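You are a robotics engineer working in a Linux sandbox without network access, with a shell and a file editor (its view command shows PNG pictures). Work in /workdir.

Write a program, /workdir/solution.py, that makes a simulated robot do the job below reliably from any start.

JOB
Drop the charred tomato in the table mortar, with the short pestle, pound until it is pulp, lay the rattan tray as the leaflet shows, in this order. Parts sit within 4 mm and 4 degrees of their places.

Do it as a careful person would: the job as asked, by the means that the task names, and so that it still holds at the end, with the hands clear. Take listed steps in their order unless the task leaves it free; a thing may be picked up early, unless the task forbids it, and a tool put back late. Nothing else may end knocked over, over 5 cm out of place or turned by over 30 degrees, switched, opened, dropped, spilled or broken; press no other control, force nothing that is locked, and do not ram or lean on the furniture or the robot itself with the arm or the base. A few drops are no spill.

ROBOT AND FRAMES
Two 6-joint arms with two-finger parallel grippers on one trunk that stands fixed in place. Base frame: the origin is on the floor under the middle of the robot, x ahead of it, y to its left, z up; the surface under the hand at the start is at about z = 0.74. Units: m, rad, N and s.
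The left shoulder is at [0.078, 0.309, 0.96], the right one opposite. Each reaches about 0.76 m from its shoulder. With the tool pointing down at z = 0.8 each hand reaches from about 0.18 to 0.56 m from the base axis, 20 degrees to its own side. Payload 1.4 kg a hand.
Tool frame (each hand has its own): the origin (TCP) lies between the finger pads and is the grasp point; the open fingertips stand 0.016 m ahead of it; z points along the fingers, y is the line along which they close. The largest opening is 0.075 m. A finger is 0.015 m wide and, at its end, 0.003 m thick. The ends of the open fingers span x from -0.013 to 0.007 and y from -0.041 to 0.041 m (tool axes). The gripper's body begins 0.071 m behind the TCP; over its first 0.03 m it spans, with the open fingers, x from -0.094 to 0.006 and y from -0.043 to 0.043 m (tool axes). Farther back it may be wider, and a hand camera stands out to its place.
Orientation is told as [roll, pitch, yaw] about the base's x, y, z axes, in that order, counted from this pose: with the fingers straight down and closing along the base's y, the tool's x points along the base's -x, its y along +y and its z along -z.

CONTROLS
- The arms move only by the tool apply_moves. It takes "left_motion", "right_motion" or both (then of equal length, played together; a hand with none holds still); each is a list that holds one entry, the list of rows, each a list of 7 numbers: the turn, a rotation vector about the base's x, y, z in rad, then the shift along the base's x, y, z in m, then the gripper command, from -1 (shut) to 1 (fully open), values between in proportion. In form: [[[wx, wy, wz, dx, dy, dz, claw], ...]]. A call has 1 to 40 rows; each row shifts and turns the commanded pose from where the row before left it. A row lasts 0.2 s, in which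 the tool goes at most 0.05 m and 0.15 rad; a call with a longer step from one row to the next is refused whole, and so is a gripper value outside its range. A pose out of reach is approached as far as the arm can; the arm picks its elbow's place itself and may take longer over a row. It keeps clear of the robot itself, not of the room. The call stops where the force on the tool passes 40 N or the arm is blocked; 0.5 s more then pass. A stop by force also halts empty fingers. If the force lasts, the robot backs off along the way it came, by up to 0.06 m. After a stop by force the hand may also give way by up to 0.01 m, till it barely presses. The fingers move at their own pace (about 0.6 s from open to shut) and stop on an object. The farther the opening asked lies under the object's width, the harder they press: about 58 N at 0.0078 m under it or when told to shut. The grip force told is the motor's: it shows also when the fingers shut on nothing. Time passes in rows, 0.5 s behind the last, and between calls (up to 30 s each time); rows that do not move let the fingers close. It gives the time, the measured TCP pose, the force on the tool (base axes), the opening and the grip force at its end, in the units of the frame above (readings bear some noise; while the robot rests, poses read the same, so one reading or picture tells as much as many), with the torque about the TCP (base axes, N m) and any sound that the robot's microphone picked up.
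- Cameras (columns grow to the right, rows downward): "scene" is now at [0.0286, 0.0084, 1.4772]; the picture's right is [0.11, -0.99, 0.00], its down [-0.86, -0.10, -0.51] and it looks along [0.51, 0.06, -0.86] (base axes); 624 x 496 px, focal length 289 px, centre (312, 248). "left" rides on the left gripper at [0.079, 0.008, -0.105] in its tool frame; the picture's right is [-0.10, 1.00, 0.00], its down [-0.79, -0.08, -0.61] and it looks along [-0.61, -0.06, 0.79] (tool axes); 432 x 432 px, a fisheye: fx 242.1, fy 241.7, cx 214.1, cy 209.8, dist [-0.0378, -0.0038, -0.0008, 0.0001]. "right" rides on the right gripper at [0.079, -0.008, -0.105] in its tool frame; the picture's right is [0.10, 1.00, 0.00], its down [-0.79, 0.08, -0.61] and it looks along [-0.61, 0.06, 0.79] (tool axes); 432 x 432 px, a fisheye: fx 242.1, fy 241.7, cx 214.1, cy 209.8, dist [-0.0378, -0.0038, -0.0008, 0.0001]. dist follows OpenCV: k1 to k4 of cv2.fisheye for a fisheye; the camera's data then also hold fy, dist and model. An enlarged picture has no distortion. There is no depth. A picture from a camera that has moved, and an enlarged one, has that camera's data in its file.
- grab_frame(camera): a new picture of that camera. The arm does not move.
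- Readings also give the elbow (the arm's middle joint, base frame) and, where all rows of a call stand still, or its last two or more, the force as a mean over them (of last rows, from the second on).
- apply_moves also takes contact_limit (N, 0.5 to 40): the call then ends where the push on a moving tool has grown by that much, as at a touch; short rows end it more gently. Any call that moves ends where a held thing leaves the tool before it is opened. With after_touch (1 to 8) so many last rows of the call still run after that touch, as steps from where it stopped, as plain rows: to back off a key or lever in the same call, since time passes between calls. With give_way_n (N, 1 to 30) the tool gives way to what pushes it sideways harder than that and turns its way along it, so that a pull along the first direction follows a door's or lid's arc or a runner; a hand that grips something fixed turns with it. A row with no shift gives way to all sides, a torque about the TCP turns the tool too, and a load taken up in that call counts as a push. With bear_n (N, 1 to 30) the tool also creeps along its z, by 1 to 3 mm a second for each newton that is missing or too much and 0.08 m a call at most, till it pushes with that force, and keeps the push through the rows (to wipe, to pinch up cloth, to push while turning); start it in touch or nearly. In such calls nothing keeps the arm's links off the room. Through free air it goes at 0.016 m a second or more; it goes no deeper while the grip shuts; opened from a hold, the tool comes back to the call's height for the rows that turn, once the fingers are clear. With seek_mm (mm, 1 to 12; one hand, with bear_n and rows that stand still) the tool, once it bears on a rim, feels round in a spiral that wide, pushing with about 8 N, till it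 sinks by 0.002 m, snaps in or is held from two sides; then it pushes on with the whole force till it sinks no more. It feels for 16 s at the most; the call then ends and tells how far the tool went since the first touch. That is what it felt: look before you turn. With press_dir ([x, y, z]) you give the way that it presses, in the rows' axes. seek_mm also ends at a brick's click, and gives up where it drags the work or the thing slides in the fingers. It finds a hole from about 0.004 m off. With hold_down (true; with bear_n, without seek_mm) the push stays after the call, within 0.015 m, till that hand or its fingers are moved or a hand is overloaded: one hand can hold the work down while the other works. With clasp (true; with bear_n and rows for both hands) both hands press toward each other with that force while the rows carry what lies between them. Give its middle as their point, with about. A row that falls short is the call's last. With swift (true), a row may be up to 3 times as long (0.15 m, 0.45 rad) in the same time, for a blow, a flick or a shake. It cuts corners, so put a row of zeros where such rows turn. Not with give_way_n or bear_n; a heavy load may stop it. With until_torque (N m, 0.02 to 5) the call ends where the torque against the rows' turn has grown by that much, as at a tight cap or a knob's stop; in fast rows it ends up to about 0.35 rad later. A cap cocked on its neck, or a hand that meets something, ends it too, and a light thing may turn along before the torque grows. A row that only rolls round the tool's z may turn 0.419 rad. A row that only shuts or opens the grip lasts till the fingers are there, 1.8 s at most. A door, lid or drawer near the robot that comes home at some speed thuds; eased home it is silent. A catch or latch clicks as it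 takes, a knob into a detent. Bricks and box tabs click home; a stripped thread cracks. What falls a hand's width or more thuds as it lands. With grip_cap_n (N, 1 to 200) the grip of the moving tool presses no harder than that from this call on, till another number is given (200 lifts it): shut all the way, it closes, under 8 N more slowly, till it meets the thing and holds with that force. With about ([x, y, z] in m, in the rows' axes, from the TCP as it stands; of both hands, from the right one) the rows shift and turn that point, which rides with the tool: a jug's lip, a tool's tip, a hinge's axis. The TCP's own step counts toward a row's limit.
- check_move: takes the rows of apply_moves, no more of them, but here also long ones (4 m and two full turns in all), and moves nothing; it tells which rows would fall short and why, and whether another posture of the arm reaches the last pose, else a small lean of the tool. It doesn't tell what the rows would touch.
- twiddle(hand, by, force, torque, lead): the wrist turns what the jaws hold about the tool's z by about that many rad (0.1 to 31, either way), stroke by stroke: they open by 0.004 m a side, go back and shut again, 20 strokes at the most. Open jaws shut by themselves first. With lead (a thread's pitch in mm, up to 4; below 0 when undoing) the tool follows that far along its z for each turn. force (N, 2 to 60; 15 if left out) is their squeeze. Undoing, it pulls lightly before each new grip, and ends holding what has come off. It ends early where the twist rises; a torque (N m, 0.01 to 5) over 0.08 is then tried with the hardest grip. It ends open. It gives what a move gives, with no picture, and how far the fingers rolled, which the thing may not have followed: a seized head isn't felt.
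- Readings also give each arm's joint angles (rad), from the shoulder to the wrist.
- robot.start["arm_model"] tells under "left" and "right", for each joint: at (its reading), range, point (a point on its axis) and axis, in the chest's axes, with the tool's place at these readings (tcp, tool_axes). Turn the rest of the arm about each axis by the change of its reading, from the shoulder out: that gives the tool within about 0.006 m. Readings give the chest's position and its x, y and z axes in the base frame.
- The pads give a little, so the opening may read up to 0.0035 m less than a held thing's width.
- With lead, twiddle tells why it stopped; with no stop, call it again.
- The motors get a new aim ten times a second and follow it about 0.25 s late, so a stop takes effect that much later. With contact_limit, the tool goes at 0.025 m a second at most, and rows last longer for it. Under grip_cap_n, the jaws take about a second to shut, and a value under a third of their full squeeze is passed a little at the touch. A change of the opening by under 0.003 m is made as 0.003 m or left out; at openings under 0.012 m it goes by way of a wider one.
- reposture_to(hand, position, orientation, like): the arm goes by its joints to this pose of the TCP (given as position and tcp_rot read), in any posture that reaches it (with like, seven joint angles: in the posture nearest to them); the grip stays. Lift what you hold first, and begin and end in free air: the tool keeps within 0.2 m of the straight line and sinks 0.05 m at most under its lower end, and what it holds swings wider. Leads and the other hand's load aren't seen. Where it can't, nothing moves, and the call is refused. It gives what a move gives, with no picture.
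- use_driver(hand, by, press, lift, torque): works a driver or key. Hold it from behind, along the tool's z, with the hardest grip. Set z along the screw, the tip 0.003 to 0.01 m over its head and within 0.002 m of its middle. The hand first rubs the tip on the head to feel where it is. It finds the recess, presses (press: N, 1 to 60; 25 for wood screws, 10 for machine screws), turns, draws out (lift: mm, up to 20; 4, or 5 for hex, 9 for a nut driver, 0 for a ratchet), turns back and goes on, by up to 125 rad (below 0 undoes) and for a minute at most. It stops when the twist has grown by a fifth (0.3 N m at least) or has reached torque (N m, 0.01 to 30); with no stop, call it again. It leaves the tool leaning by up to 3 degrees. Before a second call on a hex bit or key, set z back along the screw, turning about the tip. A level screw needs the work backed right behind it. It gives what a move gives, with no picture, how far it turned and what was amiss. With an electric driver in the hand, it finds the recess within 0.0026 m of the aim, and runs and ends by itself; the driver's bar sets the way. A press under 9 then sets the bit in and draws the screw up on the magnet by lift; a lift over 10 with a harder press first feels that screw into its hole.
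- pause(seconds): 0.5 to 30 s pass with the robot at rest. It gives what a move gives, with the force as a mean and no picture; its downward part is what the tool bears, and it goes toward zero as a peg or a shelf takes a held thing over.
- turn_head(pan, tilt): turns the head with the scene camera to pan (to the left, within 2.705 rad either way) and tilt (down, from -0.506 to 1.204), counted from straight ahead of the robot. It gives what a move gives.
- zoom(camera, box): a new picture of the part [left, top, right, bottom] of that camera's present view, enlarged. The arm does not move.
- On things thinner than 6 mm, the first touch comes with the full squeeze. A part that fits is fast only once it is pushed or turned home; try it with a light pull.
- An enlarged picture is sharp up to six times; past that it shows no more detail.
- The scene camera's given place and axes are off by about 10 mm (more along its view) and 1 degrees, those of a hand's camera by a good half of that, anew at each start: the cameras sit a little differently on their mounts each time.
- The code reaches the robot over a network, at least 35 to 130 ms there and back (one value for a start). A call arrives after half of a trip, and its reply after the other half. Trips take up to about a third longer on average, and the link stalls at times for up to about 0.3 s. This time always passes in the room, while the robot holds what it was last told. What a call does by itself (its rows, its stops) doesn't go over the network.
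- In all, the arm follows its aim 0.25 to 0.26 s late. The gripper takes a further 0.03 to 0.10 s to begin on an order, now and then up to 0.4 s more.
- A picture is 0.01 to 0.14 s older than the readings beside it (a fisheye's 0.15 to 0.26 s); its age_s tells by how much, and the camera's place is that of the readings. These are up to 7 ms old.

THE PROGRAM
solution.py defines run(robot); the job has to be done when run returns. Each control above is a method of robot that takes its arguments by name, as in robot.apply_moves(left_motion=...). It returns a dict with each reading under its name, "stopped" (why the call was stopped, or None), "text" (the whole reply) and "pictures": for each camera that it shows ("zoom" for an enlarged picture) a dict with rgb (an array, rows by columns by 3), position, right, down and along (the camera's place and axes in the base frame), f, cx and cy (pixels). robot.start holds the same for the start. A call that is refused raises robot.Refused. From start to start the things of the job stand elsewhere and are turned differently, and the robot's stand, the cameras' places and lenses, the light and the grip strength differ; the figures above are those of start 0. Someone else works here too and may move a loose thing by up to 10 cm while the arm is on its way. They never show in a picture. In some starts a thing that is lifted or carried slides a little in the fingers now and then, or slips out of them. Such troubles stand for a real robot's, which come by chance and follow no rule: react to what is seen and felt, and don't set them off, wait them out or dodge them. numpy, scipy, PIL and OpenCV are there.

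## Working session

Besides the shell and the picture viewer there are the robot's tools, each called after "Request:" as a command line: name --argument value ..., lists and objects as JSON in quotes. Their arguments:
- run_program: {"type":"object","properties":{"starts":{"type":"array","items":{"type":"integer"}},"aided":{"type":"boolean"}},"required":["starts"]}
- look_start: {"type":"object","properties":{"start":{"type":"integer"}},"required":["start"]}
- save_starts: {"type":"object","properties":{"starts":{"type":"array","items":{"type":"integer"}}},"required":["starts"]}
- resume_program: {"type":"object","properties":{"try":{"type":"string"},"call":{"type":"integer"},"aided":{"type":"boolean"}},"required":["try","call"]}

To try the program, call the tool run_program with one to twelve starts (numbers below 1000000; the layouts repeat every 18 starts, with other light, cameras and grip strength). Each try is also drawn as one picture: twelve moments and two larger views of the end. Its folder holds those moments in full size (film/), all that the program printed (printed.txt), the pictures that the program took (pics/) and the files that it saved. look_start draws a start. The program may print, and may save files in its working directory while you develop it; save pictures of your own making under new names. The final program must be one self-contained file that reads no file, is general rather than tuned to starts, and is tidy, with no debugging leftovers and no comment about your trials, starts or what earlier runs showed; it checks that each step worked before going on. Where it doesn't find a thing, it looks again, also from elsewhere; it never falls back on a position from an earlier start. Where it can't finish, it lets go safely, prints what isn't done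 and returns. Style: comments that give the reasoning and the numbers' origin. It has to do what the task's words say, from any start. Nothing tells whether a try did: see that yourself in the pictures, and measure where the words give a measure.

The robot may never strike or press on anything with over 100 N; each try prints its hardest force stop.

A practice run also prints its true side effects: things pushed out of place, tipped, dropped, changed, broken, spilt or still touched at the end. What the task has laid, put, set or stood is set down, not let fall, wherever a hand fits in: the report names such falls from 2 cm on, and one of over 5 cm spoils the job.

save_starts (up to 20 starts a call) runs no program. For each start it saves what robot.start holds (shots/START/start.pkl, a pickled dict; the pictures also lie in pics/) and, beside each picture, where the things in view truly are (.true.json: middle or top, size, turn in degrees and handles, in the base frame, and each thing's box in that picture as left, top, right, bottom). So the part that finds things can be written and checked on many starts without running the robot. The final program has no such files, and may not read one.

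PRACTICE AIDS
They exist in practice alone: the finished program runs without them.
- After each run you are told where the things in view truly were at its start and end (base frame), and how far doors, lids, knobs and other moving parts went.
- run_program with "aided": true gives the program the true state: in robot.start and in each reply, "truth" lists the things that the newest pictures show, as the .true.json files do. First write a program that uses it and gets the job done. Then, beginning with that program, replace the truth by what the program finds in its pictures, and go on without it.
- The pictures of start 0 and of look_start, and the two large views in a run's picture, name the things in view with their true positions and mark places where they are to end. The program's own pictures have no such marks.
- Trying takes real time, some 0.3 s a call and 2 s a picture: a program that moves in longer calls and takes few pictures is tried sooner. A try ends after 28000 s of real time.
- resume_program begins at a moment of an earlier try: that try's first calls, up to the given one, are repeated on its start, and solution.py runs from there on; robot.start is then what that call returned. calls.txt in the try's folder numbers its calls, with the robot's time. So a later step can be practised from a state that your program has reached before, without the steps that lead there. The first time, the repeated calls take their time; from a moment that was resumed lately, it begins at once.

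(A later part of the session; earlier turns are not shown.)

```bash
cd /workdir/dev; cat src/00_head* src/10_kin* src/20_shapes*
```

```text
"""Pound the tomato in the mortar, then lay the rattan tray as the leaflet shows.

Every part is a solid of revolution of known size, so it is found by fitting its outline to
a picture.  The scene camera stands still and defines the frame in which the parts are kept.
The arms' readings are off by more than the 4 mm asked for, so each hand camera is located
against the tray's weave and the parts' outlines.  That calibrates the arm, and it guides the
last millimetres of every pick and every placing.  After each step the scene camera checks
the table again, and the next step is chosen from what it shows.

Lengths are in metres and angles in radians unless a table says millimetres.
"""
import cv2
import numpy as np
from scipy.optimize import least_squares

MM = 0.001
UP = np.array([0.0, 0.0, 1.0])


class Setback(Exception):
    """A step went wrong in a way that another look and another attempt may mend."""


# ---------------------------------------------------------------------------------------------
# Rotations and the arms' kinematics.  These work on stacks of poses as well as on single ones.
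# ---------------------------------------------------------------------------------------------

def norm(v):
    return np.linalg.norm(v, axis=-1)


def unit(v):
    return v / np.maximum(norm(v)[..., None], 1e-12)


def rot(vector):
    return cv2.Rodrigues(np.array(vector, float))[0]


def rotvec(matrix):
    return cv2.Rodrigues(np.array(matrix, float))[0][:, 0]


def turn(axis, angle):
    """Rotation about the axis 'x', 'y' or 'z'."""
    k = "xyz".index(axis)
    i, j = (k + 1) % 3, (k + 2) % 3
    m = np.zeros(np.shape(angle) + (3, 3))
    m[..., k, k] = 1
    m[..., i, i] = m[..., j, j] = np.cos(angle)
    m[..., j, i] = np.sin(angle)
    m[..., i, j] = -np.sin(angle)
    return m


def apply(matrix, vector):
    return (matrix @ np.asarray(vector, float)[..., None])[..., 0]


def heading(angle):
    return apply(turn("z", angle), [1, 0, 0])


def lattice(*axes):
    """All combinations of the values, one to a row."""
    return np.stack(np.meshgrid(*axes, indexing="ij"), -1).reshape(-1, len(axes))


# Links and joint ranges are those of the robot's arm_model.  The joints are counted here as
# yaw, shoulder, elbow, wrist pitch, wrist roll and spin.
SIDE = {"left": 1.0, "right": -1.0}
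DOWN = np.diag([-1.0, 1.0, -1.0])
AXES = "zyyyxz"
LINKS = np.array([[0, 0, 0], [0.02, 0, 0], [0, 0, 0.264], [0.245, 0, 0.06], [0, 0, -0.074],
                  [0, 0, 0]])
WRIST, CAMERA = np.array([[-0.044, 0, -0.1663], [0.088, 0, -0.117]])  # in the tool frame
UPPER_ARM, FOREARM = norm(LINKS[2]), norm(LINKS[3])
STRAIGHT_ELBOW = -np.arctan2(LINKS[3, 0], LINKS[3, 2])
# The elbow is kept 0.37 rad from straight, where the tool stops following its readings, and
# the wrist pitch 0.15 rad from its upper stop.
JOINT_MIN = np.array([-2.58, -1.536, STRAIGHT_ELBOW + 0.37, -3.107, -1.536, -2.059])
JOINT_MAX = np.array([2.58, 2.059, 1.483, -0.185, 1.536, 2.059])


def shoulder(hand):
    return np.array([0.06, 0.3 * SIDE[hand], 0.96])


def tool_axes(azimuth, tilt, roll=0.0):
    """The tool leaning by tilt, fingertips toward azimuth; with no roll the jaws close level."""
    return turn("z", azimuth) @ turn("x", roll) @ turn("y", -tilt) @ DOWN


def forward(hand, q):
    """The tool's position and axes, and each joint's position and axis."""
    p, axes, points, lines = shoulder(hand) + 0 * q[..., :3], np.eye(3), [], []
    for j, name in enumerate(AXES):
        p = p + apply(axes, LINKS[j])
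        axes = axes @ turn(name, q[..., j])
        points.append(p)
        lines.append(axes[..., "xyz".index(name)])
    axes = axes @ DOWN
    return p - apply(axes, WRIST), axes, np.stack(points, -2), np.stack(lines, -2)


def inverse(hand, p, axes):
    """Joint angles with the elbow up.  Out of reach the elbow comes out straight."""
    w = p + apply(axes, WRIST) - shoulder(hand)
    yaw = np.arctan2(w[..., 1], w[..., 0])
    m = turn("z", -yaw) @ axes @ DOWN
    roll = -np.arcsin(np.clip(m[..., 1, 2], -1, 1))
    pitch = np.arctan2(m[..., 0, 2], m[..., 2, 2])
    spin = np.arctan2(m[..., 1, 0], m[..., 1, 1])
    out = norm(w[..., :2]) - LINKS[1, 0] - LINKS[4, 2] * np.sin(pitch)
    up = w[..., 2] - LINKS[4, 2] * np.cos(pitch)
    span = np.hypot(out, up)

    def corner(a, b, opposite):
        return np.arccos(np.clip((a * a + b * b - opposite ** 2) / (2 * a * b), -1, 1))

    lift = np.arctan2(out, up) - corner(UPPER_ARM, span, FOREARM)
    elbow = STRAIGHT_ELBOW + np.pi - corner(UPPER_ARM, FOREARM, span)
    return np.stack([yaw, lift, elbow, pitch - lift - elbow, roll, spin], -1)


def joint_room(q):
    """How far a posture is from a joint's limit, or from one that the robot refuses.

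    By check_move it refuses those that bring the hand camera to the plate under the shoulders
    or to the shoulder's column.  A millimetre from there counts as 0.005 rad.
    """
    p, axes = forward("left", q)[:2]
    camera = p + apply(axes, CAMERA) - shoulder("left")
    plate = np.maximum(camera[..., 0] - 0.12, camera[..., 2] + 0.075)
    body = np.minimum(plate, norm(camera[..., :2]) - 0.085)
    return np.minimum(np.minimum(q - JOINT_MIN, JOINT_MAX - q).min(-1), 5 * body)


def gravity_torque(hand, q):
    """Torque on the three pitch joints.  Rough link masses do: the give per N m is fitted."""
    p, axes, joints, lines = forward(hand, q)
    centres = [(joints[..., j, :] + joints[..., j + 1, :]) / 2 for j in (1, 2, 3)]
    centres.append(p + apply(axes, [-0.04, 0, -0.1]))
    weights = 9.8 * np.array([1.3, 0.9, 0.8, 0.7])
    outward = heading(q[..., 0])
    torque = np.zeros_like(q)
    for j in (1, 2, 3):
        for centre, weight in zip(centres[j - 1:], weights[j - 1:]):
            torque[..., j] += weight * ((centre - joints[..., j, :]) * outward).sum(-1)
    return torque


# ---------------------------------------------------------------------------------------------
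# The parts
# ---------------------------------------------------------------------------------------------

class Shape:
    """A solid of revolution.

    profile: (radius, height) in mm, from the foot's middle outward, up and back to the axis.
    creases: corners of the profile that show as a line even where they are no silhouette.
    faint: corners that do not show, since the same material lies behind them.
    """
    CELL, FIELD = 0.5 * MM, 0.09    # grain of the distance table, and its reach round the solid

    def __init__(self, profile, creases=(), faint=(), step=2.5 * MM):
        self.profile = v = np.array(profile, float) * MM
        self.radius, self.height = v.max(0)
        self.step = step
        self.sides = d = np.diff(v, axis=0)
        self.normals = unit(np.column_stack([d[:, 1], -d[:, 0]]))
        self.convex = np.r_[False, d[:-1, 0] * d[1:, 1] > d[:-1, 1] * d[1:, 0]]
        self.convex[list(faint)] = False
        self.creased = np.isin(np.arange(len(d)), creases)
        # An outline is made of arcs of the corners' circles and of lines along the sides.
        self.arcs = np.array([(i, a) for i in range(1, len(d)) for a in np.linspace(
            0, 2 * np.pi, max(8, int(2 * np.pi * v[i, 0] / step)), endpoint=False)])
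        counts = np.maximum(1, norm(d) / step).astype(int)
        self.lines = np.array([(i, (k + 0.5) / n) for i, n in enumerate(counts)
                               for k in range(n) if self.normals[i, 0] > 1e-6])
        size = (np.array([self.height + 2 * self.FIELD, self.radius + self.FIELD]) / self.CELL)
        solid = np.zeros(size.astype(int), np.uint8)
        cv2.fillPoly(solid, [np.round((v + [0, self.FIELD]) / self.CELL).astype(np.int32)], 1)
        self.table = self.CELL * (cv2.distanceTransform(1 - solid, cv2.DIST_L2, 5)
                                  - cv2.distanceTransform(solid, cv2.DIST_L2, 5))

    def outline(self, eye):
        """Points of the outline seen from eye, with their tangents and outward normals."""
        v, d, n = self.profile, self.sides, self.normals
        away = norm(eye[:2])
        i, angle = self.arcs[:, 0].astype(int), self.arcs[:, 1]
        below, above = (n[j, 0] * (away * np.cos(angle) - v[i, 0])
                        + n[j, 1] * (eye[2] - v[i, 1]) > 0 for j in (i - 1, i))
        shown = ((below != above) & self.convex[i]) | (below & above & self.creased[i])
        i, angle = i[shown], angle[shown]
        j, along = self.lines[:, 0].astype(int), self.lines[:, 1:]
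        grazing = (v[j, 0] - n[j, 1] * (eye[2] - v[j, 1]) / n[j, 0]) / max(away, 1e-6)
        shown = np.tile(np.flatnonzero(abs(grazing) < 1), 2)
        j, along = j[shown], along[shown]
        sides = np.arccos(grazing[shown]) * np.repeat([1, -1], len(shown) // 2)
        spun = turn("z", np.r_[angle, sides] + np.arctan2(eye[1], eye[0]))
        points = np.insert(np.vstack([v[i], v[j] + along * d[j]]), 1, 0, axis=1)
        normals = np.insert(np.vstack([n[i - 1] + n[i], n[j]]), 1, 0, axis=1)
        tangents = np.vstack([np.tile([0, 1, 0], (len(i), 1)), np.insert(d[j], 1, 0, axis=1)])
        return apply(spun, points), apply(spun, unit(tangents)), apply(spun, normals)

    def hit(self, eye, rays):
        """How far each ray goes till it meets one of the profile's cones; inf if it misses."""
        start = self.profile[:-1]
        rise = np.where(abs(self.sides[:, 1]) < 1e-5, 1e-5, self.sides[:, 1])
        slope = self.sides[:, 0] / rise
        radius, growth = start[:, 0] + slope * (eye[2] - start[:, 1]), rays[:, 2:] * slope
        a = (rays[:, :2] ** 2).sum(1)[:, None] - growth ** 2 + 1e-15
        b = (rays[:, :2] @ eye[:2])[:, None] - radius * growth
        square = b * b - a * (eye[:2] @ eye[:2] - radius ** 2)
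        way = (np.sqrt(np.maximum(square, 0)) * [[[-1]], [[1]]] - b) / a
        along = (eye[2] + way * rays[:, 2:] - start[:, 1]) / rise
        met = (square > 0) & (along >= 0) & (along <= 1) & (way > 0)
        return np.where(met, way, np.inf).min((0, 2))

    def distance(self, points):
        rows = ((points[..., 2] + self.FIELD) / self.CELL + 0.5).astype(int)
        columns = (np.hypot(points[..., 0], points[..., 1]) / self.CELL + 0.5).astype(int)
        return self.table[rows.clip(0, len(self.table) - 1),
                          columns.clip(0, self.table.shape[1] - 1)]

    def skin(self, count):
        """Points spread evenly over the surface, along a golden-angle spiral."""
        v = self.profile
        area = np.r_[0, np.cumsum(norm(self.sides) * (v[:-1, 0] + v[1:, 0]))]
        at = (np.arange(count) + 0.5) / count * area[-1]
        radius, height = (np.interp(at, area, v[:, k])[:, None] for k in (0, 1))
        return radius * heading(2.4 * np.arange(count)) + height * UP


def bun(radius, height, squareness):
    """The profile of a superellipsoid."""
    t = np.linspace(-np.pi / 2, np.pi / 2, 15)
    wide, high = abs(np.cos(t)) ** (2 / squareness), abs(np.sin(t)) ** (2 / squareness)
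    return np.column_stack([radius * wide, height / 2 * (1 + np.sign(t) * high)])


def hoop(inner, outer, height):
    return [(0, 0), (outer, 0), (outer, height), (inner, height), (inner, 0.1), (0, 0.1)]


# Profiles as measured from the parts' outlines in enlarged pictures.
SHAPES = {
    "tray": Shape([(0, 0), (80, 0), (80, 60), (167.6, 61), (167.7, 83.3), (164.3, 86),
                   (161.3, 86), (160, 68.5), (0, 68.5)], faint=(6,), step=6 * MM),
    "mortar": Shape([(0, 0), (36.9, 0), (36.5, 10), (34, 14), (53.5, 75), (55.2, 77),
                     (55.2, 83), (48.5, 83), (31, 26.4), (20, 19), (0, 17)]),
    "pestle": Shape([(0, 0), (12, 3), (16.2, 12), (16.2, 30), (12.7, 71), (11, 135),
                     (8.3, 140), (0, 140)]),
    "cup": Shape([(0, 0), (26, 0), (25, 40.5), (20.3, 40.5), (20.3, 0.1), (0, 0.1)]),
    "basket": Shape([(0, 0), (37.2, 0), (38, 12), (37.5, 68), (34.4, 68), (34.6, 13),
                     (0, 13)], creases=(2, 5)),
    "lid": Shape([(0, 28), (40, 28), (40, 0), (42.7, 0), (42.7, 28.2), (42.9, 31), (7.9, 32.2),
                  (9.4, 48), (6.3, 52), (0, 52)], creases=(4, 6)),
    "rice ball": Shape(bun(27, 44, 3.1)),
    "aubergine": Shape(bun(18.9, 33.8, 2.25)),
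    "tomato": Shape(bun(22.3, 32, 2.2)),
    "mortar ring": Shape(hoop(40, 45, 8)),
    "basket ring": Shape(hoop(41, 46, 6.5)),
    "aubergine ring": Shape(hoop(22, 26, 6.5)),
}
# Lowest and highest (log red/green, log green/blue) of each material, the camera's cast taken
# off: what most of its pixels have, widened a little for colour thrown on it by its neighbours.
HUES = {
    "tray": ((0.18, 0.3), (0.42, 0.62)),
    "mortar": ((0.2, 0.0), (1.0, 0.55)),
    "pestle": ((0.22, 0.28), (0.42, 0.56)),
    "cup": ((0.03, 0.28), (0.28, 0.56)),
    "basket": ((0.08, 0.28), (0.27, 0.62)),
    "lid": ((0.08, 0.03), (0.7, 0.56)),
    "rice ball": ((-0.12, -0.02), (0.13, 0.24)),
    "aubergine": ((-0.38, 0.14), (-0.02, 0.75)),
    "tomato": ((0.62, 0.05), (1.6, 0.65)),
    "mat": ((-0.75, 0.13), (-0.34, 0.38)),
}
TABLE = 0.740           # as the task gives it; the scene camera's height is fitted to this
MAT_FLOOR = 5 * MM      # the green serving trays' floor over the table
TRAY_FLOOR = 68.5 * MM  # the rattan tray's floor over its foot
# What goes into or onto what, and the height of its foot over that vessel's foot.
SEATS = {"tomato": ("mortar", 18 * MM), "pestle": ("cup", 0.0), "mortar": ("tray", TRAY_FLOOR),
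         "aubergine": ("tray", TRAY_FLOOR), "basket": ("tray", TRAY_FLOOR),
         "rice ball": ("basket", 12 * MM), "lid": ("basket", 41.5 * MM)}
# The middles of the cane rings on the tray's floor, as measured in its picture.
RINGS = {"mortar": np.zeros((1, 3)), "basket": 0.113 * heading(np.radians([0, 120, 240])),
         "aubergine": 0.118 * heading(np.radians([60, 180, 300]))}


class Thing:
    """A part, with the position of its foot's middle and its axes."""

    def __init__(self, kind, p, axes=np.eye(3)):
        self.kind, self.shape = kind, SHAPES[kind]
        self.p, self.axes = np.array(p, float), axes
        self.held_at = None

    @property
    def middle(self):
        return self.p + self.axes[:, 2] * self.shape.height / 2

    @property
    def hinge(self):
        """The point about which it is likeliest to turn: between the fingers if it is held."""
        return self.middle if self.held_at is None else self.held_at

    @property
    def size(self):
        """The radius of a ball round the middle that holds it all."""
        return np.hypot(self.shape.radius, self.shape.height / 2)

    @property
    def lean(self):
        return np.arccos(np.clip(self.axes[2, 2], -1, 1))

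    def copy(self):
        return Thing(self.kind, self.p, self.axes)

    def solids(self):
        """The thing itself, and for the tray its rings as well."""
        rings = RINGS if self.kind == "tray" else {}
        return [self] + [Thing(f"{kind} ring", self.p + self.axes @ (middle + TRAY_FLOOR * UP))
                         for kind in rings for middle in rings[kind]]

    def outline(self, eye):
        points, tangents, normals = self.shape.outline((eye - self.p) @ self.axes)
        return self.p + points @ self.axes.T, tangents @ self.axes.T, normals @ self.axes.T

    def hit(self, eye, rays):
        way = np.full(len(rays), np.inf)
        to_middle = self.middle - eye
        near = to_middle @ to_middle - (rays @ to_middle) ** 2 < self.size ** 2
        if near.any():
            way[near] = self.shape.hit((eye - self.p) @ self.axes, rays[near] @ self.axes)
        return way

    def distance(self, points):
        return self.shape.distance((points - self.p) @ self.axes)


class Place:
    """Where a part's foot belongs: at an offset from the vessel that takes it, or from the base."""

    def __init__(self, vessel, offset):
        self.vessel, self.offset = vessel, offset

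    @property
    def p(self):
        return self.offset if self.vessel is None else self.vessel.p + self.vessel.axes @ self.offset


def first_hit(things, eye, rays):
    return np.min([np.full(len(rays), np.inf)]
                  + [solid.hit(eye, rays) for t in things for solid in t.solids()], axis=0)
```

```bash
cd /workdir/dev; cat src/30_view* src/40_fit*
```

```text
# ---------------------------------------------------------------------------------------------
# Pictures
# ---------------------------------------------------------------------------------------------

def blur(image, width):
    return cv2.GaussianBlur(image, (0, 0), width)


def tones(rgb):
    """Log brightness, log red/green and log green/blue: shade changes only the first."""
    level = np.log(blur(rgb.astype(np.float32), 0.7) + 10)
    return np.dstack([level.mean(2), -np.diff(level, axis=2)])


def colour_cast(rgb):
    """A camera's cast.  Walls, floor, table and robot are grey, so it is the commonest hue."""
    hues = tones(rgb)[rgb.max(2) > 40][:, 1:]
    cast = np.median(hues, axis=0)
    for width in (0.2, 0.1, 0.05):
        cast = np.average(hues, axis=0, weights=(norm(hues - cast) < width) + 1e-9)
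    return np.r_[0, cast].astype(np.float32)


def hue_gap(tone, kind):
    """How far the tones lie outside the material's hues."""
    low, high = np.float32(HUES[kind])
    return norm(tone[..., 1:] - tone[..., 1:].clip(low, high))


def sample(image, pixels):
    """The image between its pixels.  OpenCV takes the places as a table of limited width."""
    flat = pixels.reshape(-1, 2).astype(np.float32)
    table = np.pad(flat, ((0, 512 - len(flat) % 512), (0, 0))).reshape(-1, 512, 2)
    values = cv2.remap(image, table, None, cv2.INTER_LINEAR, borderMode=cv2.BORDER_REPLICATE)
    channels = image.shape[2:]
    return values.reshape(-1, *channels)[:len(flat)].reshape(pixels.shape[:-1] + channels)


class View:
    """A picture with its camera's lens, position p and axes."""

    def __init__(self, picture, cast):
        self.rgb = picture["rgb"].astype(np.float32)
        self.tones = tones(self.rgb) - cast
        self.p = np.array(picture["position"], float)
        self.axes = rot(rotvec(np.column_stack([picture[k] for k in ("right", "down", "along")])))
        self.focal = np.array([picture["f"], picture.get("fy", picture["f"])])
        self.centre = np.array([picture["cx"], picture["cy"]]) - 0.5  # given from a pixel's edge
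        self.fisheye = picture.get("dist")
        # The part of the picture that shows the room: no border, no black corners, no gripper.
        self.open = np.zeros(self.rgb.shape[:2], np.uint8)
        self.open[5:-5, 5:-5] = 1
        if self.fisheye is not None:
            rows, columns = np.indices(self.open.shape)
            self.open[norm((np.dstack([columns, rows]) - self.centre) / self.focal) > 0.93] = 0

    def bend(self, angle):
        return angle * np.polyval([*self.fisheye[::-1], 1], angle * angle)

    def project(self, points):
        q = (points - self.p) @ self.axes
        if self.fisheye is None:
            return q[..., :2] / np.maximum(q[..., 2:], 1e-3) * self.focal + self.centre
        angle = np.minimum(np.arctan2(norm(q[..., :2]), q[..., 2]), 1.7)
        return unit(q[..., :2]) * self.bend(angle)[..., None] * self.focal + self.centre

    def rays(self, pixels):
        m = (pixels - self.centre) / self.focal
        if self.fisheye is not None:
            angle = bent = norm(m)
            for _ in range(6):
                angle = angle + bent - self.bend(angle)
            m = unit(m) * np.tan(np.clip(angle, 0, 1.5))[..., None]
        return unit(np.insert(m, 2, 1, axis=-1)) @ self.axes.T

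    def on_level(self, pixels, z):
        rays = self.rays(pixels)
        return self.p + rays * (z - self.p[2]) / np.minimum(rays[..., 2:], -1e-3)

    def shows(self, pixels):
        return sample(self.open, pixels) > 0

    def slopes(self, points):
        """How the pixels move with the points: one 2 x 3 matrix each."""
        shifted = self.project(points[:, None] + 1e-5 * np.eye(3))
        return (shifted - self.project(points)[:, None]).transpose(0, 2, 1) / 1e-5


# ---------------------------------------------------------------------------------------------
# Fitting outlines and the weave
# ---------------------------------------------------------------------------------------------

EDGE_WEIGHTS = np.float32([0.7, 2.5, 1.5])  # hue counts most, since shadows have edges too


def doubt(across, up, lean=1e-5, yaw=1e-5):
    """Standard deviations of a pose, in the base's axes."""
    return np.array([across, across, up, lean, lean, yaw])


KNOWN = doubt(0.8 * MM, 0.5 * MM, 0.02)  # as the scene camera has measured it; no shape is perfect
STANDING = doubt(0.02, 0.01 * MM)        # upright on a known floor, anywhere near
EDGE_NOISE, SWELL = 0.5, 0.2             # pixels, of one edge point and of a whole outline's width


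def visible_outline(view, thing, others=()):
    """The outline's points that nothing hides, their pixels, and the normals in the picture."""
    points, tangents, outward = thing.outline(view.p)
    pixels = view.project(points)
    normals = unit(view.project(points + 1e-5 * tangents) - pixels)[:, ::-1] * [-1, 1]
    normals *= np.sign(((view.project(points + 1e-5 * outward) - pixels) * normals).sum(1))[:, None]
    seen = view.shows(pixels)
    blockers = [thing] + [t for t in others if t is not thing]
    way = first_hit(blockers, view.p, view.rays((pixels + 1.5 * normals)[seen]))
    seen[seen] = way > norm(points[seen] - view.p) - 6 * MM
    return points[seen], pixels[seen], normals[seen]


def mostly_hidden(view, thing, others):
    return len(visible_outline(view, thing, others)[0]) < 0.3 * len(visible_outline(view, thing)[0])


def find_edges(view, kind, pixels, normals, reach):
    """The offset along each normal to the material's edge, and whether there is one."""
    steps = np.arange(-reach - 2, reach + 2.01, 0.5)
    sideways = np.arange(-2, 3)[:, None, None] * normals[:, ::-1] * [-1, 1]
    places = (pixels + sideways)[:, :, None] + normals[:, None] * steps[:, None]
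    tone, rgb = sample(view.tones, places).mean(0), sample(view.rgb, places).mean(0)
    steps = steps[4:-4]
    inside, outside = (tone[:, :-8] + tone[:, 2:-6]) / 2, (tone[:, 8:] + tone[:, 6:-2]) / 2
    strength = norm((inside - outside) * EDGE_WEIGHTS) * view.shows(places[2, :, 4:-4])
    strength /= 1 + (hue_gap(tone[:, :-8], kind) / 0.2) ** 2
    best = (strength * np.exp(-0.5 * (steps / reach) ** 2)).argmax(1)
    # Logarithms would drag a blurred edge to its dark side, so it is centred on plain values.
    weight = norm(rgb[:, 2:-6] - rgb[:, 6:-2]) ** 3 * (abs(steps - steps[best, None]) < 1.6)
    offsets = (weight * steps).sum(1) / (weight.sum(1) + 1e-9)
    return offsets, strength[np.arange(len(best)), best] > 0.1


def support(view, thing, others=()):
    """The share of the thing's visible outline that the picture bears out."""
    points, pixels, normals = visible_outline(view, thing, others)
    if len(points) < 10:
        return 0.0
    # The tomato is no true solid of revolution: its radius varies by 2.5 mm either way.
    slack = (3 if thing.kind == "tomato" else 0.4) * MM
    allowed = 0.7 + slack * view.focal[0] / norm(thing.middle - view.p)
    offsets, found = find_edges(view, thing.kind, pixels, normals, np.ceil(allowed + 2))
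    return np.mean(found & (abs(offsets) < allowed))


def cover(view, thing, others=()):
    """The share of the thing's visible surface that has its material's hue."""
    points = thing.p + thing.shape.skin(150) @ thing.axes.T
    points += 0.15 * (thing.middle - points)
    pixels, rays = view.project(points), unit(points - view.p)
    hidden = first_hit([t for t in others if t is not thing], view.p, rays)
    seen = view.shows(pixels) & (thing.hit(view.p, rays) < hidden)
    matching = hue_gap(sample(view.tones, pixels[seen]), thing.kind) == 0
    if thing.kind == "mortar":  # its shaded side is too dark to have a hue
        matching |= sample(view.rgb, pixels[seen]).max(1) < 25
    return matching.sum() / max(seen.sum(), 10)


def likeness(view, thing, others=()):
    """From 0 to 1.  Up to half of the tomato's skin is charred and has no telling hue."""
    coloured = 0.5 if thing.kind == "tomato" else 0.9
    return min(support(view, thing, others), cover(view, thing, others) / coloured)


def fit(views, doubts, others=(), reaches=(6, 3, 2), camera=None, marks=None):
    """Shifts things, and the camera if wanted, till the outlines lie on the pictures' edges.

    views share one camera pose.  doubts maps each thing to how well its pose is known.  others
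    only hide.  camera is (pivot, doubt).  marks are (points, pixels) known in the first view.
    Returns the covariance of the camera's shift and turn about the pivot.
    """
    pivot, camera_doubt = camera or (views[0].p, doubt(1e-6, 1e-6, 1e-6, 1e-6))
    # Light and background make an outline seem a little wider or narrower.  That is a seventh
    # unknown for each thing, lest it be taken for a change of distance.
    prior = np.concatenate([np.r_[d, SWELL] for d in (camera_doubt, *doubts.values())]) ** -2.0
    total, information = np.zeros(len(prior)), np.diag(prior)

    def equations(pull, points, k=None, thing=None):
        rows = np.zeros((len(points), len(prior)))
        rows[:, :6] = -np.hstack([pull, np.cross(points - pivot, pull)])
        if thing is not None:
            rows[:, 7 * k:7 * k + 6] = np.hstack([pull, np.cross(points - thing.hinge, pull)])
            rows[:, 7 * k + 6] = 1
        return rows

    for reach in reaches:
        rows, gaps, weights = [], [], []
        for view in views:
            for k, thing in enumerate(doubts, 1):
                points, pixels, normals = visible_outline(view, thing, {*doubts, *others})
                if len(points) == 0:
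                    continue
                offsets, found = find_edges(view, thing.kind, pixels, normals, reach)
                pull = (normals[:, None] @ view.slopes(points))[:, 0]
                rows.append(equations(pull, points, k, thing))
                gaps.append(offsets)
                # Points nearer together than 20 pixels share their errors.
                spacing = thing.shape.step * view.focal[0] / norm(points - view.p)
                weights.append(found * np.minimum(1, spacing / 20))
        if marks is not None:
            points, pixels = marks
            rows.append(equations(views[0].slopes(points).reshape(-1, 3), points.repeat(2, 0)))
            gaps.append((pixels - views[0].project(points)).ravel())
            weights.append(np.full(pixels.size, 2.0))
        if not rows:
            break
        rows, gaps, weights = np.vstack(rows), np.concatenate(gaps), np.concatenate(weights)
        step = np.zeros(len(prior))
        # Edges that disagree with the rest lose their weight by and by.
        for scale in np.array([4, 1, 0.5, 0.3, 0.3, 0.3]) * reach:
            weighted = rows.T * (weights / EDGE_NOISE ** 2 / (1 + ((gaps - rows @ step) / scale) ** 2))
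            information = weighted @ rows + np.diag(prior)
            step = np.linalg.solve(information, weighted @ gaps - prior * total)
        step[6::7] = 0
        total += step
        for view in views:
            view.p = pivot + step[:3] + rot(step[3:6]) @ (view.p - pivot)
            view.axes = rot(step[3:6]) @ view.axes
        for thing, change in zip(doubts, step.reshape(-1, 7)[1:, :6]):
            thing.p = thing.hinge + change[:3] + rot(change[3:]) @ (thing.p - thing.hinge)
            thing.axes = rot(change[3:]) @ thing.axes
    return np.linalg.inv(information)[:6, :6]


def likely_places(view, kind, feet, others=(), axes=np.eye(3), count=6):
    """Of the candidate foot positions, those where colour and edges best suggest such a thing."""
    shape = SHAPES[kind]
    matching = (hue_gap(view.tones, kind) == 0) * view.open
    feet = feet[view.shows(view.project(feet + axes[:, 2] * shape.height / 2))]
    skin = shape.skin(12)
    skin = (skin + 0.25 * (UP * shape.height / 2 - skin)) @ axes.T
    colour = sample(matching, view.project(feet[:, None] + skin)).mean(1)
    feet, colour = feet[colour > 0.3], colour[colour > 0.3]
    for other in others:
        apart = other.distance(feet[:, None] + skin).min(1) > -MM
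        feet, colour = feet[apart], colour[apart]
    smooth = blur(view.tones * EDGE_WEIGHTS, 1.5)
    score = np.zeros(len(feet))
    # An outline hardly changes within 6 cm, so one serves for all candidates in such a cell.
    cells = np.floor(feet[:, :2] / 0.06) @ [1, 1000]
    for cell in np.unique(cells):
        group = np.flatnonzero(cells == cell)
        thing = Thing(kind, feet[group].mean(0), axes)
        points, _, normals = visible_outline(view, thing)
        every = len(points) // 50 + 1
        pixels, normals = view.project(feet[group, None] + points[::every] - thing.p), normals[::every]
        contrast = norm(sample(smooth, pixels - 2 * normals) - sample(smooth, pixels + 2 * normals))
        score[group] = np.minimum(contrast, 0.5).sum(1) / max(len(normals), 20) * colour[group]
    places = []
    while len(places) < count and score.max(initial=0) > 0:
        places.append(feet[score.argmax()])
        score[norm(feet - places[-1]) < 0.6 * shape.radius] = 0
    return places


def candidates(view, kind, feet, others=(), pose_doubt=STANDING, axes=np.eye(3), count=5):
    """Things of this kind fitted at the likeliest of the feet.  Most of them won't be real."""
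    things = [Thing(kind, p, axes) for p in likely_places(view, kind, feet, others, axes, count)]
    for thing in things:
        fit([view], {thing: pose_doubt}, others)
    return things


class Weave:
    """The rattan tray's floor seen from above: a pattern in which a camera can place itself."""
    GRAIN, PATCH, HALF = 0.7 * MM, 14, 300  # a pixel; half a patch and half the map in pixels

    def __init__(self, view, tray, things):
        across = np.arange(-self.HALF, self.HALF) * self.GRAIN
        self.tray, self.grid = tray, lattice(across, across, [TRAY_FLOOR]).reshape(len(across), -1, 3)
        self.pattern, self.mask = self.flatten(view, things)
        spots = lattice(*[np.arange(-200, 201, 20)] * 2)
        self.spots = spots[norm(spots) * self.GRAIN < 0.148] + self.HALF

    def flatten(self, view, things):
        """The floor as a map, and where it shows.  Only fine detail is kept, which shade spares."""
        floor = self.tray.p + self.grid @ self.tray.axes.T
        pixels, coarse = view.project(floor), floor[2::5, 2::5] - view.p
        way = first_hit(things, view.p, unit(coarse).reshape(-1, 3)).reshape(len(coarse), -1)
        free = np.float32(way > norm(coarse) - MM).repeat(5, 0).repeat(5, 1)
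        mask = cv2.erode(free * view.shows(pixels), np.ones((5, 5)))
        grey = np.log(sample(view.rgb[..., :2].mean(2), pixels) + 10)
        shade = blur(grey * mask, 4) / (blur(mask, 4) + 1e-6)
        return (blur(grey, 0.9) - shade).clip(-0.2, 0.2) * mask, mask

    def marks(self, view, things, reach):
        """Points of the floor and their pixels, looked for within reach; None if too few."""
        reach, half = int(reach / self.GRAIN), self.PATCH
        pattern, mask = self.flatten(view, things)
        sums = ((pattern, self.pattern), (pattern ** 2, self.mask), (mask, self.pattern ** 2),
                (mask, self.mask))
        enough, pairs = 0.4 * (2 * half + 1) ** 2, []

        def window(image, spot, size):
            return image[spot[0] - size:spot[0] + size + 1, spot[1] - size:spot[1] + size + 1]

        for spot in self.spots:
            if (window(mask, spot, half) * window(self.mask, spot, half)).sum() < enough:
                continue
            product, here, there, shared = (
                cv2.matchTemplate(window(a, spot, half + reach), window(b, spot, half), cv2.TM_CCORR)
                for a, b in sums)
            match = product / np.sqrt(abs(here * there) + 1e-6) * np.minimum(1, shared / enough)
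            i, j = np.unravel_index(match.argmax(), match.shape)
            if match[i, j] > 0.55 and 0 < min(i, j) and max(i, j) < 2 * reach:
                peak = [k + (a - c) / (2 * (a - 2 * b + c) - 1e-9) for k, (a, b, c) in
                        ((i, match[i - 1:i + 2, j]), (j, match[i, j - 1:j + 2]))]
                point = self.grid[tuple(spot)]
                pairs.append((point, point + np.r_[np.subtract(peak, reach), 0] * self.GRAIN))
        if len(pairs) < 8:
            return None
        points, found = self.tray.p + np.array(pairs).transpose(1, 0, 2) @ self.tray.axes.T
        # The weave nearly repeats, so only matches that agree on one plane are kept.
        agree = np.ravel(cv2.findHomography(points[:, :2], found[:, :2], cv2.RANSAC, MM)[1]) == 1
        return (points[agree], view.project(found[agree])) if agree.sum() >= 8 else None
```

```bash
cd /workdir/dev; cat src/50_table* src/60_gripper*
```

```text
# ---------------------------------------------------------------------------------------------
# The table as the scene camera sees it
# ---------------------------------------------------------------------------------------------

# What there is to find.  Tall things come first, so that what they hide is allowed for.
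STOCK = {"mortar": 1, "cup": 1, "pestle": 1, "basket": 3, "lid": 3, "rice ball": 3,
         "tomato": 1, "aubergine": 3}
ROUND = ("tomato", "aubergine", "rice ball")    # their outlines tell nothing of a lean
PERCHED = np.radians(3.5)


class Table:
    def __init__(self, robot):
        self.robot = robot
        self.cast = colour_cast(robot.start["pictures"]["scene"]["rgb"])
        self.camera = View(robot.start["pictures"]["scene"], self.cast)
        self.things, self.mats, self.stock = [], [], dict(STOCK)
        self.tray, self.weave, self.lost = Thing("tray", [0, 0, TABLE]), None, []

    def all(self, kind):
        return [t for t in self.things if t.kind == kind]

    def picture(self, middle=None, radius=None):
        """The whole view, or an enlargement of a ball round middle, with the fitted camera pose."""
        if middle is None:
            picture = self.robot.grab_frame(camera="scene")["pictures"]["scene"]
        else:
            half = radius * self.camera.focal[0] / ((middle - self.camera.p) @ self.camera.axes[:, 2])
            limit = np.array(self.camera.open.shape[::-1]) - half
            centre = self.camera.project(middle).clip(half, limit)
            box = np.r_[centre - half, centre + half].tolist()
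            picture = self.robot.zoom(camera="scene", box=box)["pictures"]["zoom"]
        view = View(picture, self.cast)
        view.p, view.axes = self.camera.p, self.camera.axes
        return view

    def places(self, kind):
        """Where things of this kind belong, the farthest first, so that none is in another's way."""
        vessel, height = SEATS[kind]
        offsets = RINGS.get(kind, [np.zeros(3)])
        places = [Place(t, offset + height * UP) for t in self.all(vessel) for offset in offsets]
        return sorted(places, key=lambda place: -place.p[0])

    def inside_mats(self, points):
        """How far within a mat's edge the points lie."""
        return np.max([np.full(points.shape[:-1], -1.0)]
                      + [depth_within(mat, points) for mat in self.mats], axis=0)

    def ground(self, points):
        """The points dropped onto the table, a mat or the tray."""
        z = TABLE + MAT_FLOOR * (self.inside_mats(points) > 0)
        on_tray = norm(points[..., :2] - self.tray.p[:2]) < self.tray.shape.radius - 0.012
        return np.insert(points[..., :2], 2, np.where(on_tray, TABLE + TRAY_FLOOR, z), axis=-1)

    def find_tray(self):
        """Finds the tray and the mats in the whole view, and returns an enlargement of the tray."""
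        feet = lattice(np.arange(0.2, 0.8, 0.008), np.arange(-0.4, 0.4, 0.008), [TABLE])
        for _ in range(3):
            whole = self.picture()
            found = candidates(whole, "tray", feet, pose_doubt=doubt(0.03, 0.03))
            tray = max(found, key=lambda t: likeness(whole, t), default=None)
            if found and likeness(whole, tray) > 0.45:
                break
        else:
            raise Setback("the rattan tray is not to be seen")
        self.tray.p = whole.on_level(whole.project(tray.p), TABLE)
        green = (hue_gap(whole.tones, "mat") == 0).astype(np.uint8)
        green = cv2.morphologyEx(green, cv2.MORPH_CLOSE, np.ones((3, 3), np.uint8))
        self.mats = []
        for contour in cv2.findContours(green, cv2.RETR_EXTERNAL, cv2.CHAIN_APPROX_NONE)[0]:
            edge = whole.on_level(contour[:, 0], TABLE + 1.5 * MAT_FLOOR)
            box = cv2.minAreaRect(edge[:, :2].astype(np.float32))
            if min(box[1]) > 0.18 and norm(box[0] - tray.p[:2]) < 0.55:
                self.mats.append(cv2.convexHull(cv2.boxPoints(box))[:, 0].astype(float))
        return self.tray_picture()

    def read_tray(self, view):
        """Takes the weave, and the tray's turn from its rings, which are redder than the floor."""
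        def redness(yaw):
            return sample(red, view.project(self.tray.p + rings @ turn("z", -yaw))).mean()

        circle = heading(np.linspace(0, 2 * np.pi, 60, endpoint=False))
        rings = np.vstack([RINGS[kind][:, None] + (SHAPES[kind].radius + 4.5 * MM) * circle
                           for kind in ("basket", "aubergine")]) + (TRAY_FLOOR + 3 * MM) * UP
        red = blur(view.tones[..., 1].clip(0.28, 0.42), 1.5)
        rough = max(np.radians(np.arange(-60, 60)), key=redness)
        self.tray.axes = turn("z", max(rough + np.radians(np.arange(-1, 1, 0.1)), key=redness))
        self.weave = Weave(view, self.tray, self.things)

    def footing(self, kind, points):
        """The points dropped to where a thing of this kind would stand, in its vessel if need be."""
        feet = self.ground(points)
        for place in self.places(kind) if kind in SEATS else ():
            feet[norm((feet - place.p)[..., :2]) < 0.015, 2] = place.p[2]
        return feet

    def feet(self, view, kind):
        """Where in this view a thing of this kind could stand, on a 4 mm grid."""
        feet = self.tray.p + lattice(np.arange(-0.35, 0.3, 0.004), np.arange(-0.7, 0.7, 0.004), [0])
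        return self.footing(kind, feet[view.shows(view.project(feet + 0.03 * UP))])

    def missing(self):
        return [kind for kind, count in self.stock.items() if len(self.all(kind)) < count]

    def search(self, views):
        for kind in self.missing():
            found = [(view, thing) for view in views
                     for thing in candidates(view, kind, self.feet(view, kind), self.things)]
            while found and kind in self.missing():
                view, best = max(found, key=lambda pair: likeness(*pair, self.things))
                if likeness(view, best, self.things) < 0.6:
                    break
                self.enter(best)
                found = [(v, t) for v, t in found if norm(t.p - best.p) > 1.5 * t.shape.radius]

    def enter(self, found):
        """Lists a thing.  If one like it was lost, it is that one, which plans may refer to."""
        thing = min((t for t in self.lost if t.kind == found.kind),
                    key=lambda t: norm(t.p - found.p), default=found)
        thing.p, thing.axes = found.p, found.axes
        self.things.append(thing)
        self.lost = [t for t in self.lost if t is not thing]

    def lose(self, thing):
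        self.things.remove(thing)
        self.lost.append(thing)

    def tray_picture(self):
        return self.picture(self.tray.p + 0.085 * UP, 0.18)

    def mat_pictures(self):
        return [self.picture(np.r_[mat.mean(0), TABLE + 0.03], 0.19) for mat in self.mats]

    def survey(self):
        """The first look: finds everything, and the scene camera's own errors.

        The parts are of known size and stand level, so what they seem to lean or float is the
        camera's error.  The tray tells it roughly, all parts together finely.
        """
        views, self.things = [self.find_tray()], [self.tray]
        for reaches in ((12, 6, 3, 2), (2, 2)):
            fit(views, {t: STANDING for t in self.things if t.kind != "tomato"}, reaches=reaches,
                camera=(self.tray.p, doubt(1e-6, 0.02, 0.02)))
            self.camera.p, self.camera.axes = views[0].p, views[0].axes
            if len(views) == 1:
                views = [self.find_tray()] + self.mat_pictures()
                fit(views[:1], {self.tray: STANDING})
                self.search(views[1:])
        self.read_tray(views[0])

    def track_tray(self):
        """Follows the tray by its weave, or finds it anew if it has gone far.  Gives its picture."""
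        tray, view = self.tray, self.tray_picture()
        marks = self.weave.marks(view, self.things, 8 * MM)
        if marks is None or len(marks[0]) < 25:
            view = self.find_tray()
            fit([view], {tray: STANDING}, self.things)
            self.read_tray(view)
            return view
        was, now = marks[0], view.on_level(marks[1], tray.p[2] + TRAY_FLOOR)
        a, b = was - was.mean(0), now - now.mean(0)
        twist = turn("z", np.arctan2(np.cross(a, b)[:, 2].sum(), (a * b).sum()))
        tray.p, tray.axes = now.mean(0) + twist @ (tray.p - was.mean(0)), twist @ tray.axes
        return view

    def redness(self, mortar):
        """How bright in red the darkest quarter of the mortar's contents is."""
        view = self.picture(mortar.middle, 0.15)
        points = lattice(*[np.arange(-0.026, 0.027, 0.002)] * 2, [0.035])
        points = mortar.p + points[norm(points[:, :2]) < 0.026]
        seen = mortar.hit(view.p, unit(points - view.p)) > norm(points - view.p)
        return np.percentile(sample(view.rgb[..., 0], view.project(points[seen])), 25)

    def measure(self, view, thing):
        """Corrects a thing's pose.  False if it is no longer there."""
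        others = [t for t in self.things if t is not thing]
        shown, whole = (len(visible_outline(view, thing, hiding)[0]) for hiding in (others, ()))
        if shown < 15 or any(t.kind == "lid" and norm((t.p - thing.p)[:2]) < 0.015 for t in others):
            return True
        seen = Thing(thing.kind, self.footing(thing.kind, thing.middle))
        fit([view], {seen: doubt(3 * MM, 0.01 * MM)}, others, (8, 5, 3, 2))
        # A part that has caught on a ring or a rim leans by 5 degrees or more, whereas one that
        # stands flat never seems to lean by more than 3.
        if thing.kind not in ROUND:
            leaning = seen.copy()
            fit([view], {leaning: doubt(3 * MM, 3 * MM, 0.1)}, others, (8, 5, 3, 2))
            if leaning.lean > PERCHED and support(view, leaning, others) > support(view, seen, others) + 0.1:
                seen = leaning
                seen.p = view.on_level(view.project(seen.p), self.footing(seen.kind, seen.p)[2]
                                       + seen.shape.profile[1, 0] * np.sin(seen.lean))
        if likeness(view, seen, others) > 0.45:
            thing.p, thing.axes = seen.p, seen.axes
            return True
        return shown < 0.7 * whole and cover(view, thing, others) > 0.5

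    def review(self, held=()):
        """Measures every part again, and looks for those that are no longer where they were."""
        views = [self.track_tray()] + self.mat_pictures()
        for thing in [t for t in self.things[1:] if t not in held]:
            view = max(views, key=lambda v: len(visible_outline(v, thing)[0]))
            if not view.shows(view.project(thing.middle)):
                view = self.picture(thing.middle, 0.15)
                views.append(view)
            if not self.measure(view, thing):
                self.lose(thing)
        self.search(views)
        for side in (1, -1):
            if self.missing():
                self.search([self.picture(self.tray.p + [-0.03, 0.35 * side, 0], 0.3)])


def depth_within(polygon, points):
    """How far the points lie inside a convex polygon whose corners run anticlockwise."""
    inward = unit(np.roll(polygon, -1, 0) - polygon)[:, ::-1] * [-1, 1]
    return (points[..., :2] @ inward.T - (polygon * inward).sum(1)).min(-1)


# ---------------------------------------------------------------------------------------------
# The gripper, in the tool frame: from its stated sizes and its outline in the hand camera.
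# Tables are in mm, and a finger's y counts from its pad outward.
# ---------------------------------------------------------------------------------------------

FULL_OPENING = 0.075
FINGER_SKYLINE = MM * np.array([(-55.7, 2.5, -40), (-7.4, -0.7, 13.1), (4.2, 0.1, 16.7),
                                (6.3, 3.0, 15.2), (4.8, 3.4, 7.9), (6, 13.7, -30)])
FINGER_HULL = MM * np.array([(7, 0, 14), (7, 4, 14), (2, 0, 17), (2, 4, 17), (-7, 0, 14),
                             (-55, 0, -38), (-80, 0, -72), (7, 0, -72), (7, 21, -72),
                             (3, 19, -35), (-30, 30, -50), (-30, 32, -72), (-10, 32, -90)])
PALM = MM * np.array([-50, 0, -35])  # the camera sees only the gripper's body below this point


def gripper_spheres(opening):
    """Spheres that fill the gripper: centres, radii, and the room that each should be given."""
    spheres = []
    for z in (14.5, 10, 5, 0, -6, -13, -21, -30, -42, -58):
        radius = np.interp(z, [-45, -30, 8, 16], [22, 13.7, 3.4, 3]) / 2
        back = np.interp(z, [-71, -40, 13], [-85, -56, -7.4])
        y = opening / MM / 2 + radius
        spheres += [(x, side * y, z, radius, 2 + radius / 3) for side in (1, -1)
                    for x in np.linspace(back + radius, 6 - radius, 4)]
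    spheres += [(x, y, -87, 18, 7) for x in (-78, -44, -10) for y in (-32, 0, 32)]    # palm
    spheres += [(-44, 0, -125, 34, 7), (-44, 0, -170, 45, 7)]                         # motor, wrist
    spheres += [(15, 0, -135, 15, 7), (50, 0, -128, 15, 7), (88, 0, -117, 25, 7)]     # camera
    spheres = np.array(spheres) * MM
    return spheres[:, :3], spheres[:, 3], spheres[:, 4]


def gaps(points, things):
    """How far each point is from the table and the things."""
    gap = points[..., 2] - TABLE - MAT_FLOOR
    flat = points.reshape(-1, 3)
    low, high = flat.min(0), flat.max(0)
    for solid in (solid for thing in things for solid in thing.solids()):
        if norm(solid.middle - solid.middle.clip(low, high)) < solid.size + 0.06:
            gap = np.minimum(gap, solid.distance(points))
    return gap


def carried_along(points, p, axes):
    """Points of the tool frame at each of the tool's poses."""
    return p[..., None, :] + points @ np.swapaxes(axes, -1, -2)


def mask_gripper(view, opening):
    """Strikes the gripper from a view that is posed in the tool frame."""
    for side in (1, -1):
        corners = (FINGER_HULL + [0, opening / 2, 0]) * [1, side, 1]
        hull = cv2.convexHull(np.round(view.project(corners)).astype(np.int32))
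        cv2.fillPoly(view.open, [hull], 0)
        cv2.polylines(view.open, [hull], True, 0, 9)
    view.open[int(view.project(PALM)[1]):] = 0


def mask_rings(view, tray):
    """Strikes the tray's rings from a view: they can pass for the edge of a part held over them."""
    circle = heading(np.linspace(0, 2 * np.pi, 60))
    for ring in tray.solids()[1:]:
        for radius, height in ring.shape.profile[1:-1]:
            pixels = view.project(ring.p + radius * circle + height * UP)
            cv2.polylines(view.open, [np.round(pixels).astype(np.int32)], True, 0, 5)


def find_mount(views, opening):
    """Where the camera sits on the tool, from the dark fingers' edges in its pictures.

    The views are posed at the nominal mount.  Their mean blurs away what is behind the fingers.
    """
    view = views[0]
    light = blur(np.mean([v.rgb.max(2) for v in views], 0), 0.6)
    along = np.r_[np.linspace(0.05, 0.95, 14), 1.5, 2.4, 2.5, 2.6, 3.5, np.linspace(4.05, 4.95, 14)]
    sides = np.diff(FINGER_SKYLINE, axis=0)[along.astype(int)]
    points = FINGER_SKYLINE[along.astype(int)] + sides * (along % 1)[:, None] + [0, opening / 2, 0]
    points, sides = np.vstack([points, points * [1, -1, 1]]), np.vstack([sides, sides * [-1, 1, -1]])
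    normals = unit(view.project(points + 1e-3 * sides) - view.project(points))[:, ::-1] * [1, -1]

    slope = np.dstack(np.gradient(blur(np.log(light + 10), 1.5))[::-1])
    shifts = MM * lattice(np.arange(-16, 17), np.arange(-16, 17), np.arange(-33, 34, 3)) @ view.axes.T
    rise = (sample(slope, view.project(points - shifts[:, None])) * normals).sum(2)
    start, axes = view.p, view.axes
    spread = np.array([0.006, 0.006, 0.006, 0.007, 0.007, 0.007])

    def pixels(change):
        view.p, view.axes = start + change[:3], rot(change[3:]) @ axes
        return view.project(points)

    def misfit(change, edges):
        off = ((pixels(change) - edges) * normals).sum(1) / 0.3
        return np.r_[np.sign(off) * np.sqrt(2 * np.log1p(off ** 2 / 2)), change / spread]

    change = np.r_[shifts[rise.clip(-0.02, 0.06).sum(1).argmax()], 0, 0, 0]
    for reach in (5, 3, 2):
        steps, at = np.arange(-reach - 1, reach + 1.01, 0.25), pixels(change)
        levels = sample(light, at[:, None] + normals[:, None] * steps[:, None])
        jump, steps = levels[:, 8:] - levels[:, :-8], steps[4:-4]
        best = steps[(jump / (levels[:, :-8] + 10)).argmax(1)]
        weight = np.maximum(jump, 0) ** 3 * (abs(steps - best[:, None]) < 1.6) + 1e-9
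        edges = at + normals * (weight @ steps / weight.sum(1))[:, None]
        change = least_squares(misfit, change, x_scale=spread, args=(edges,)).x
    pixels(change)
    return view.p, view.axes
```

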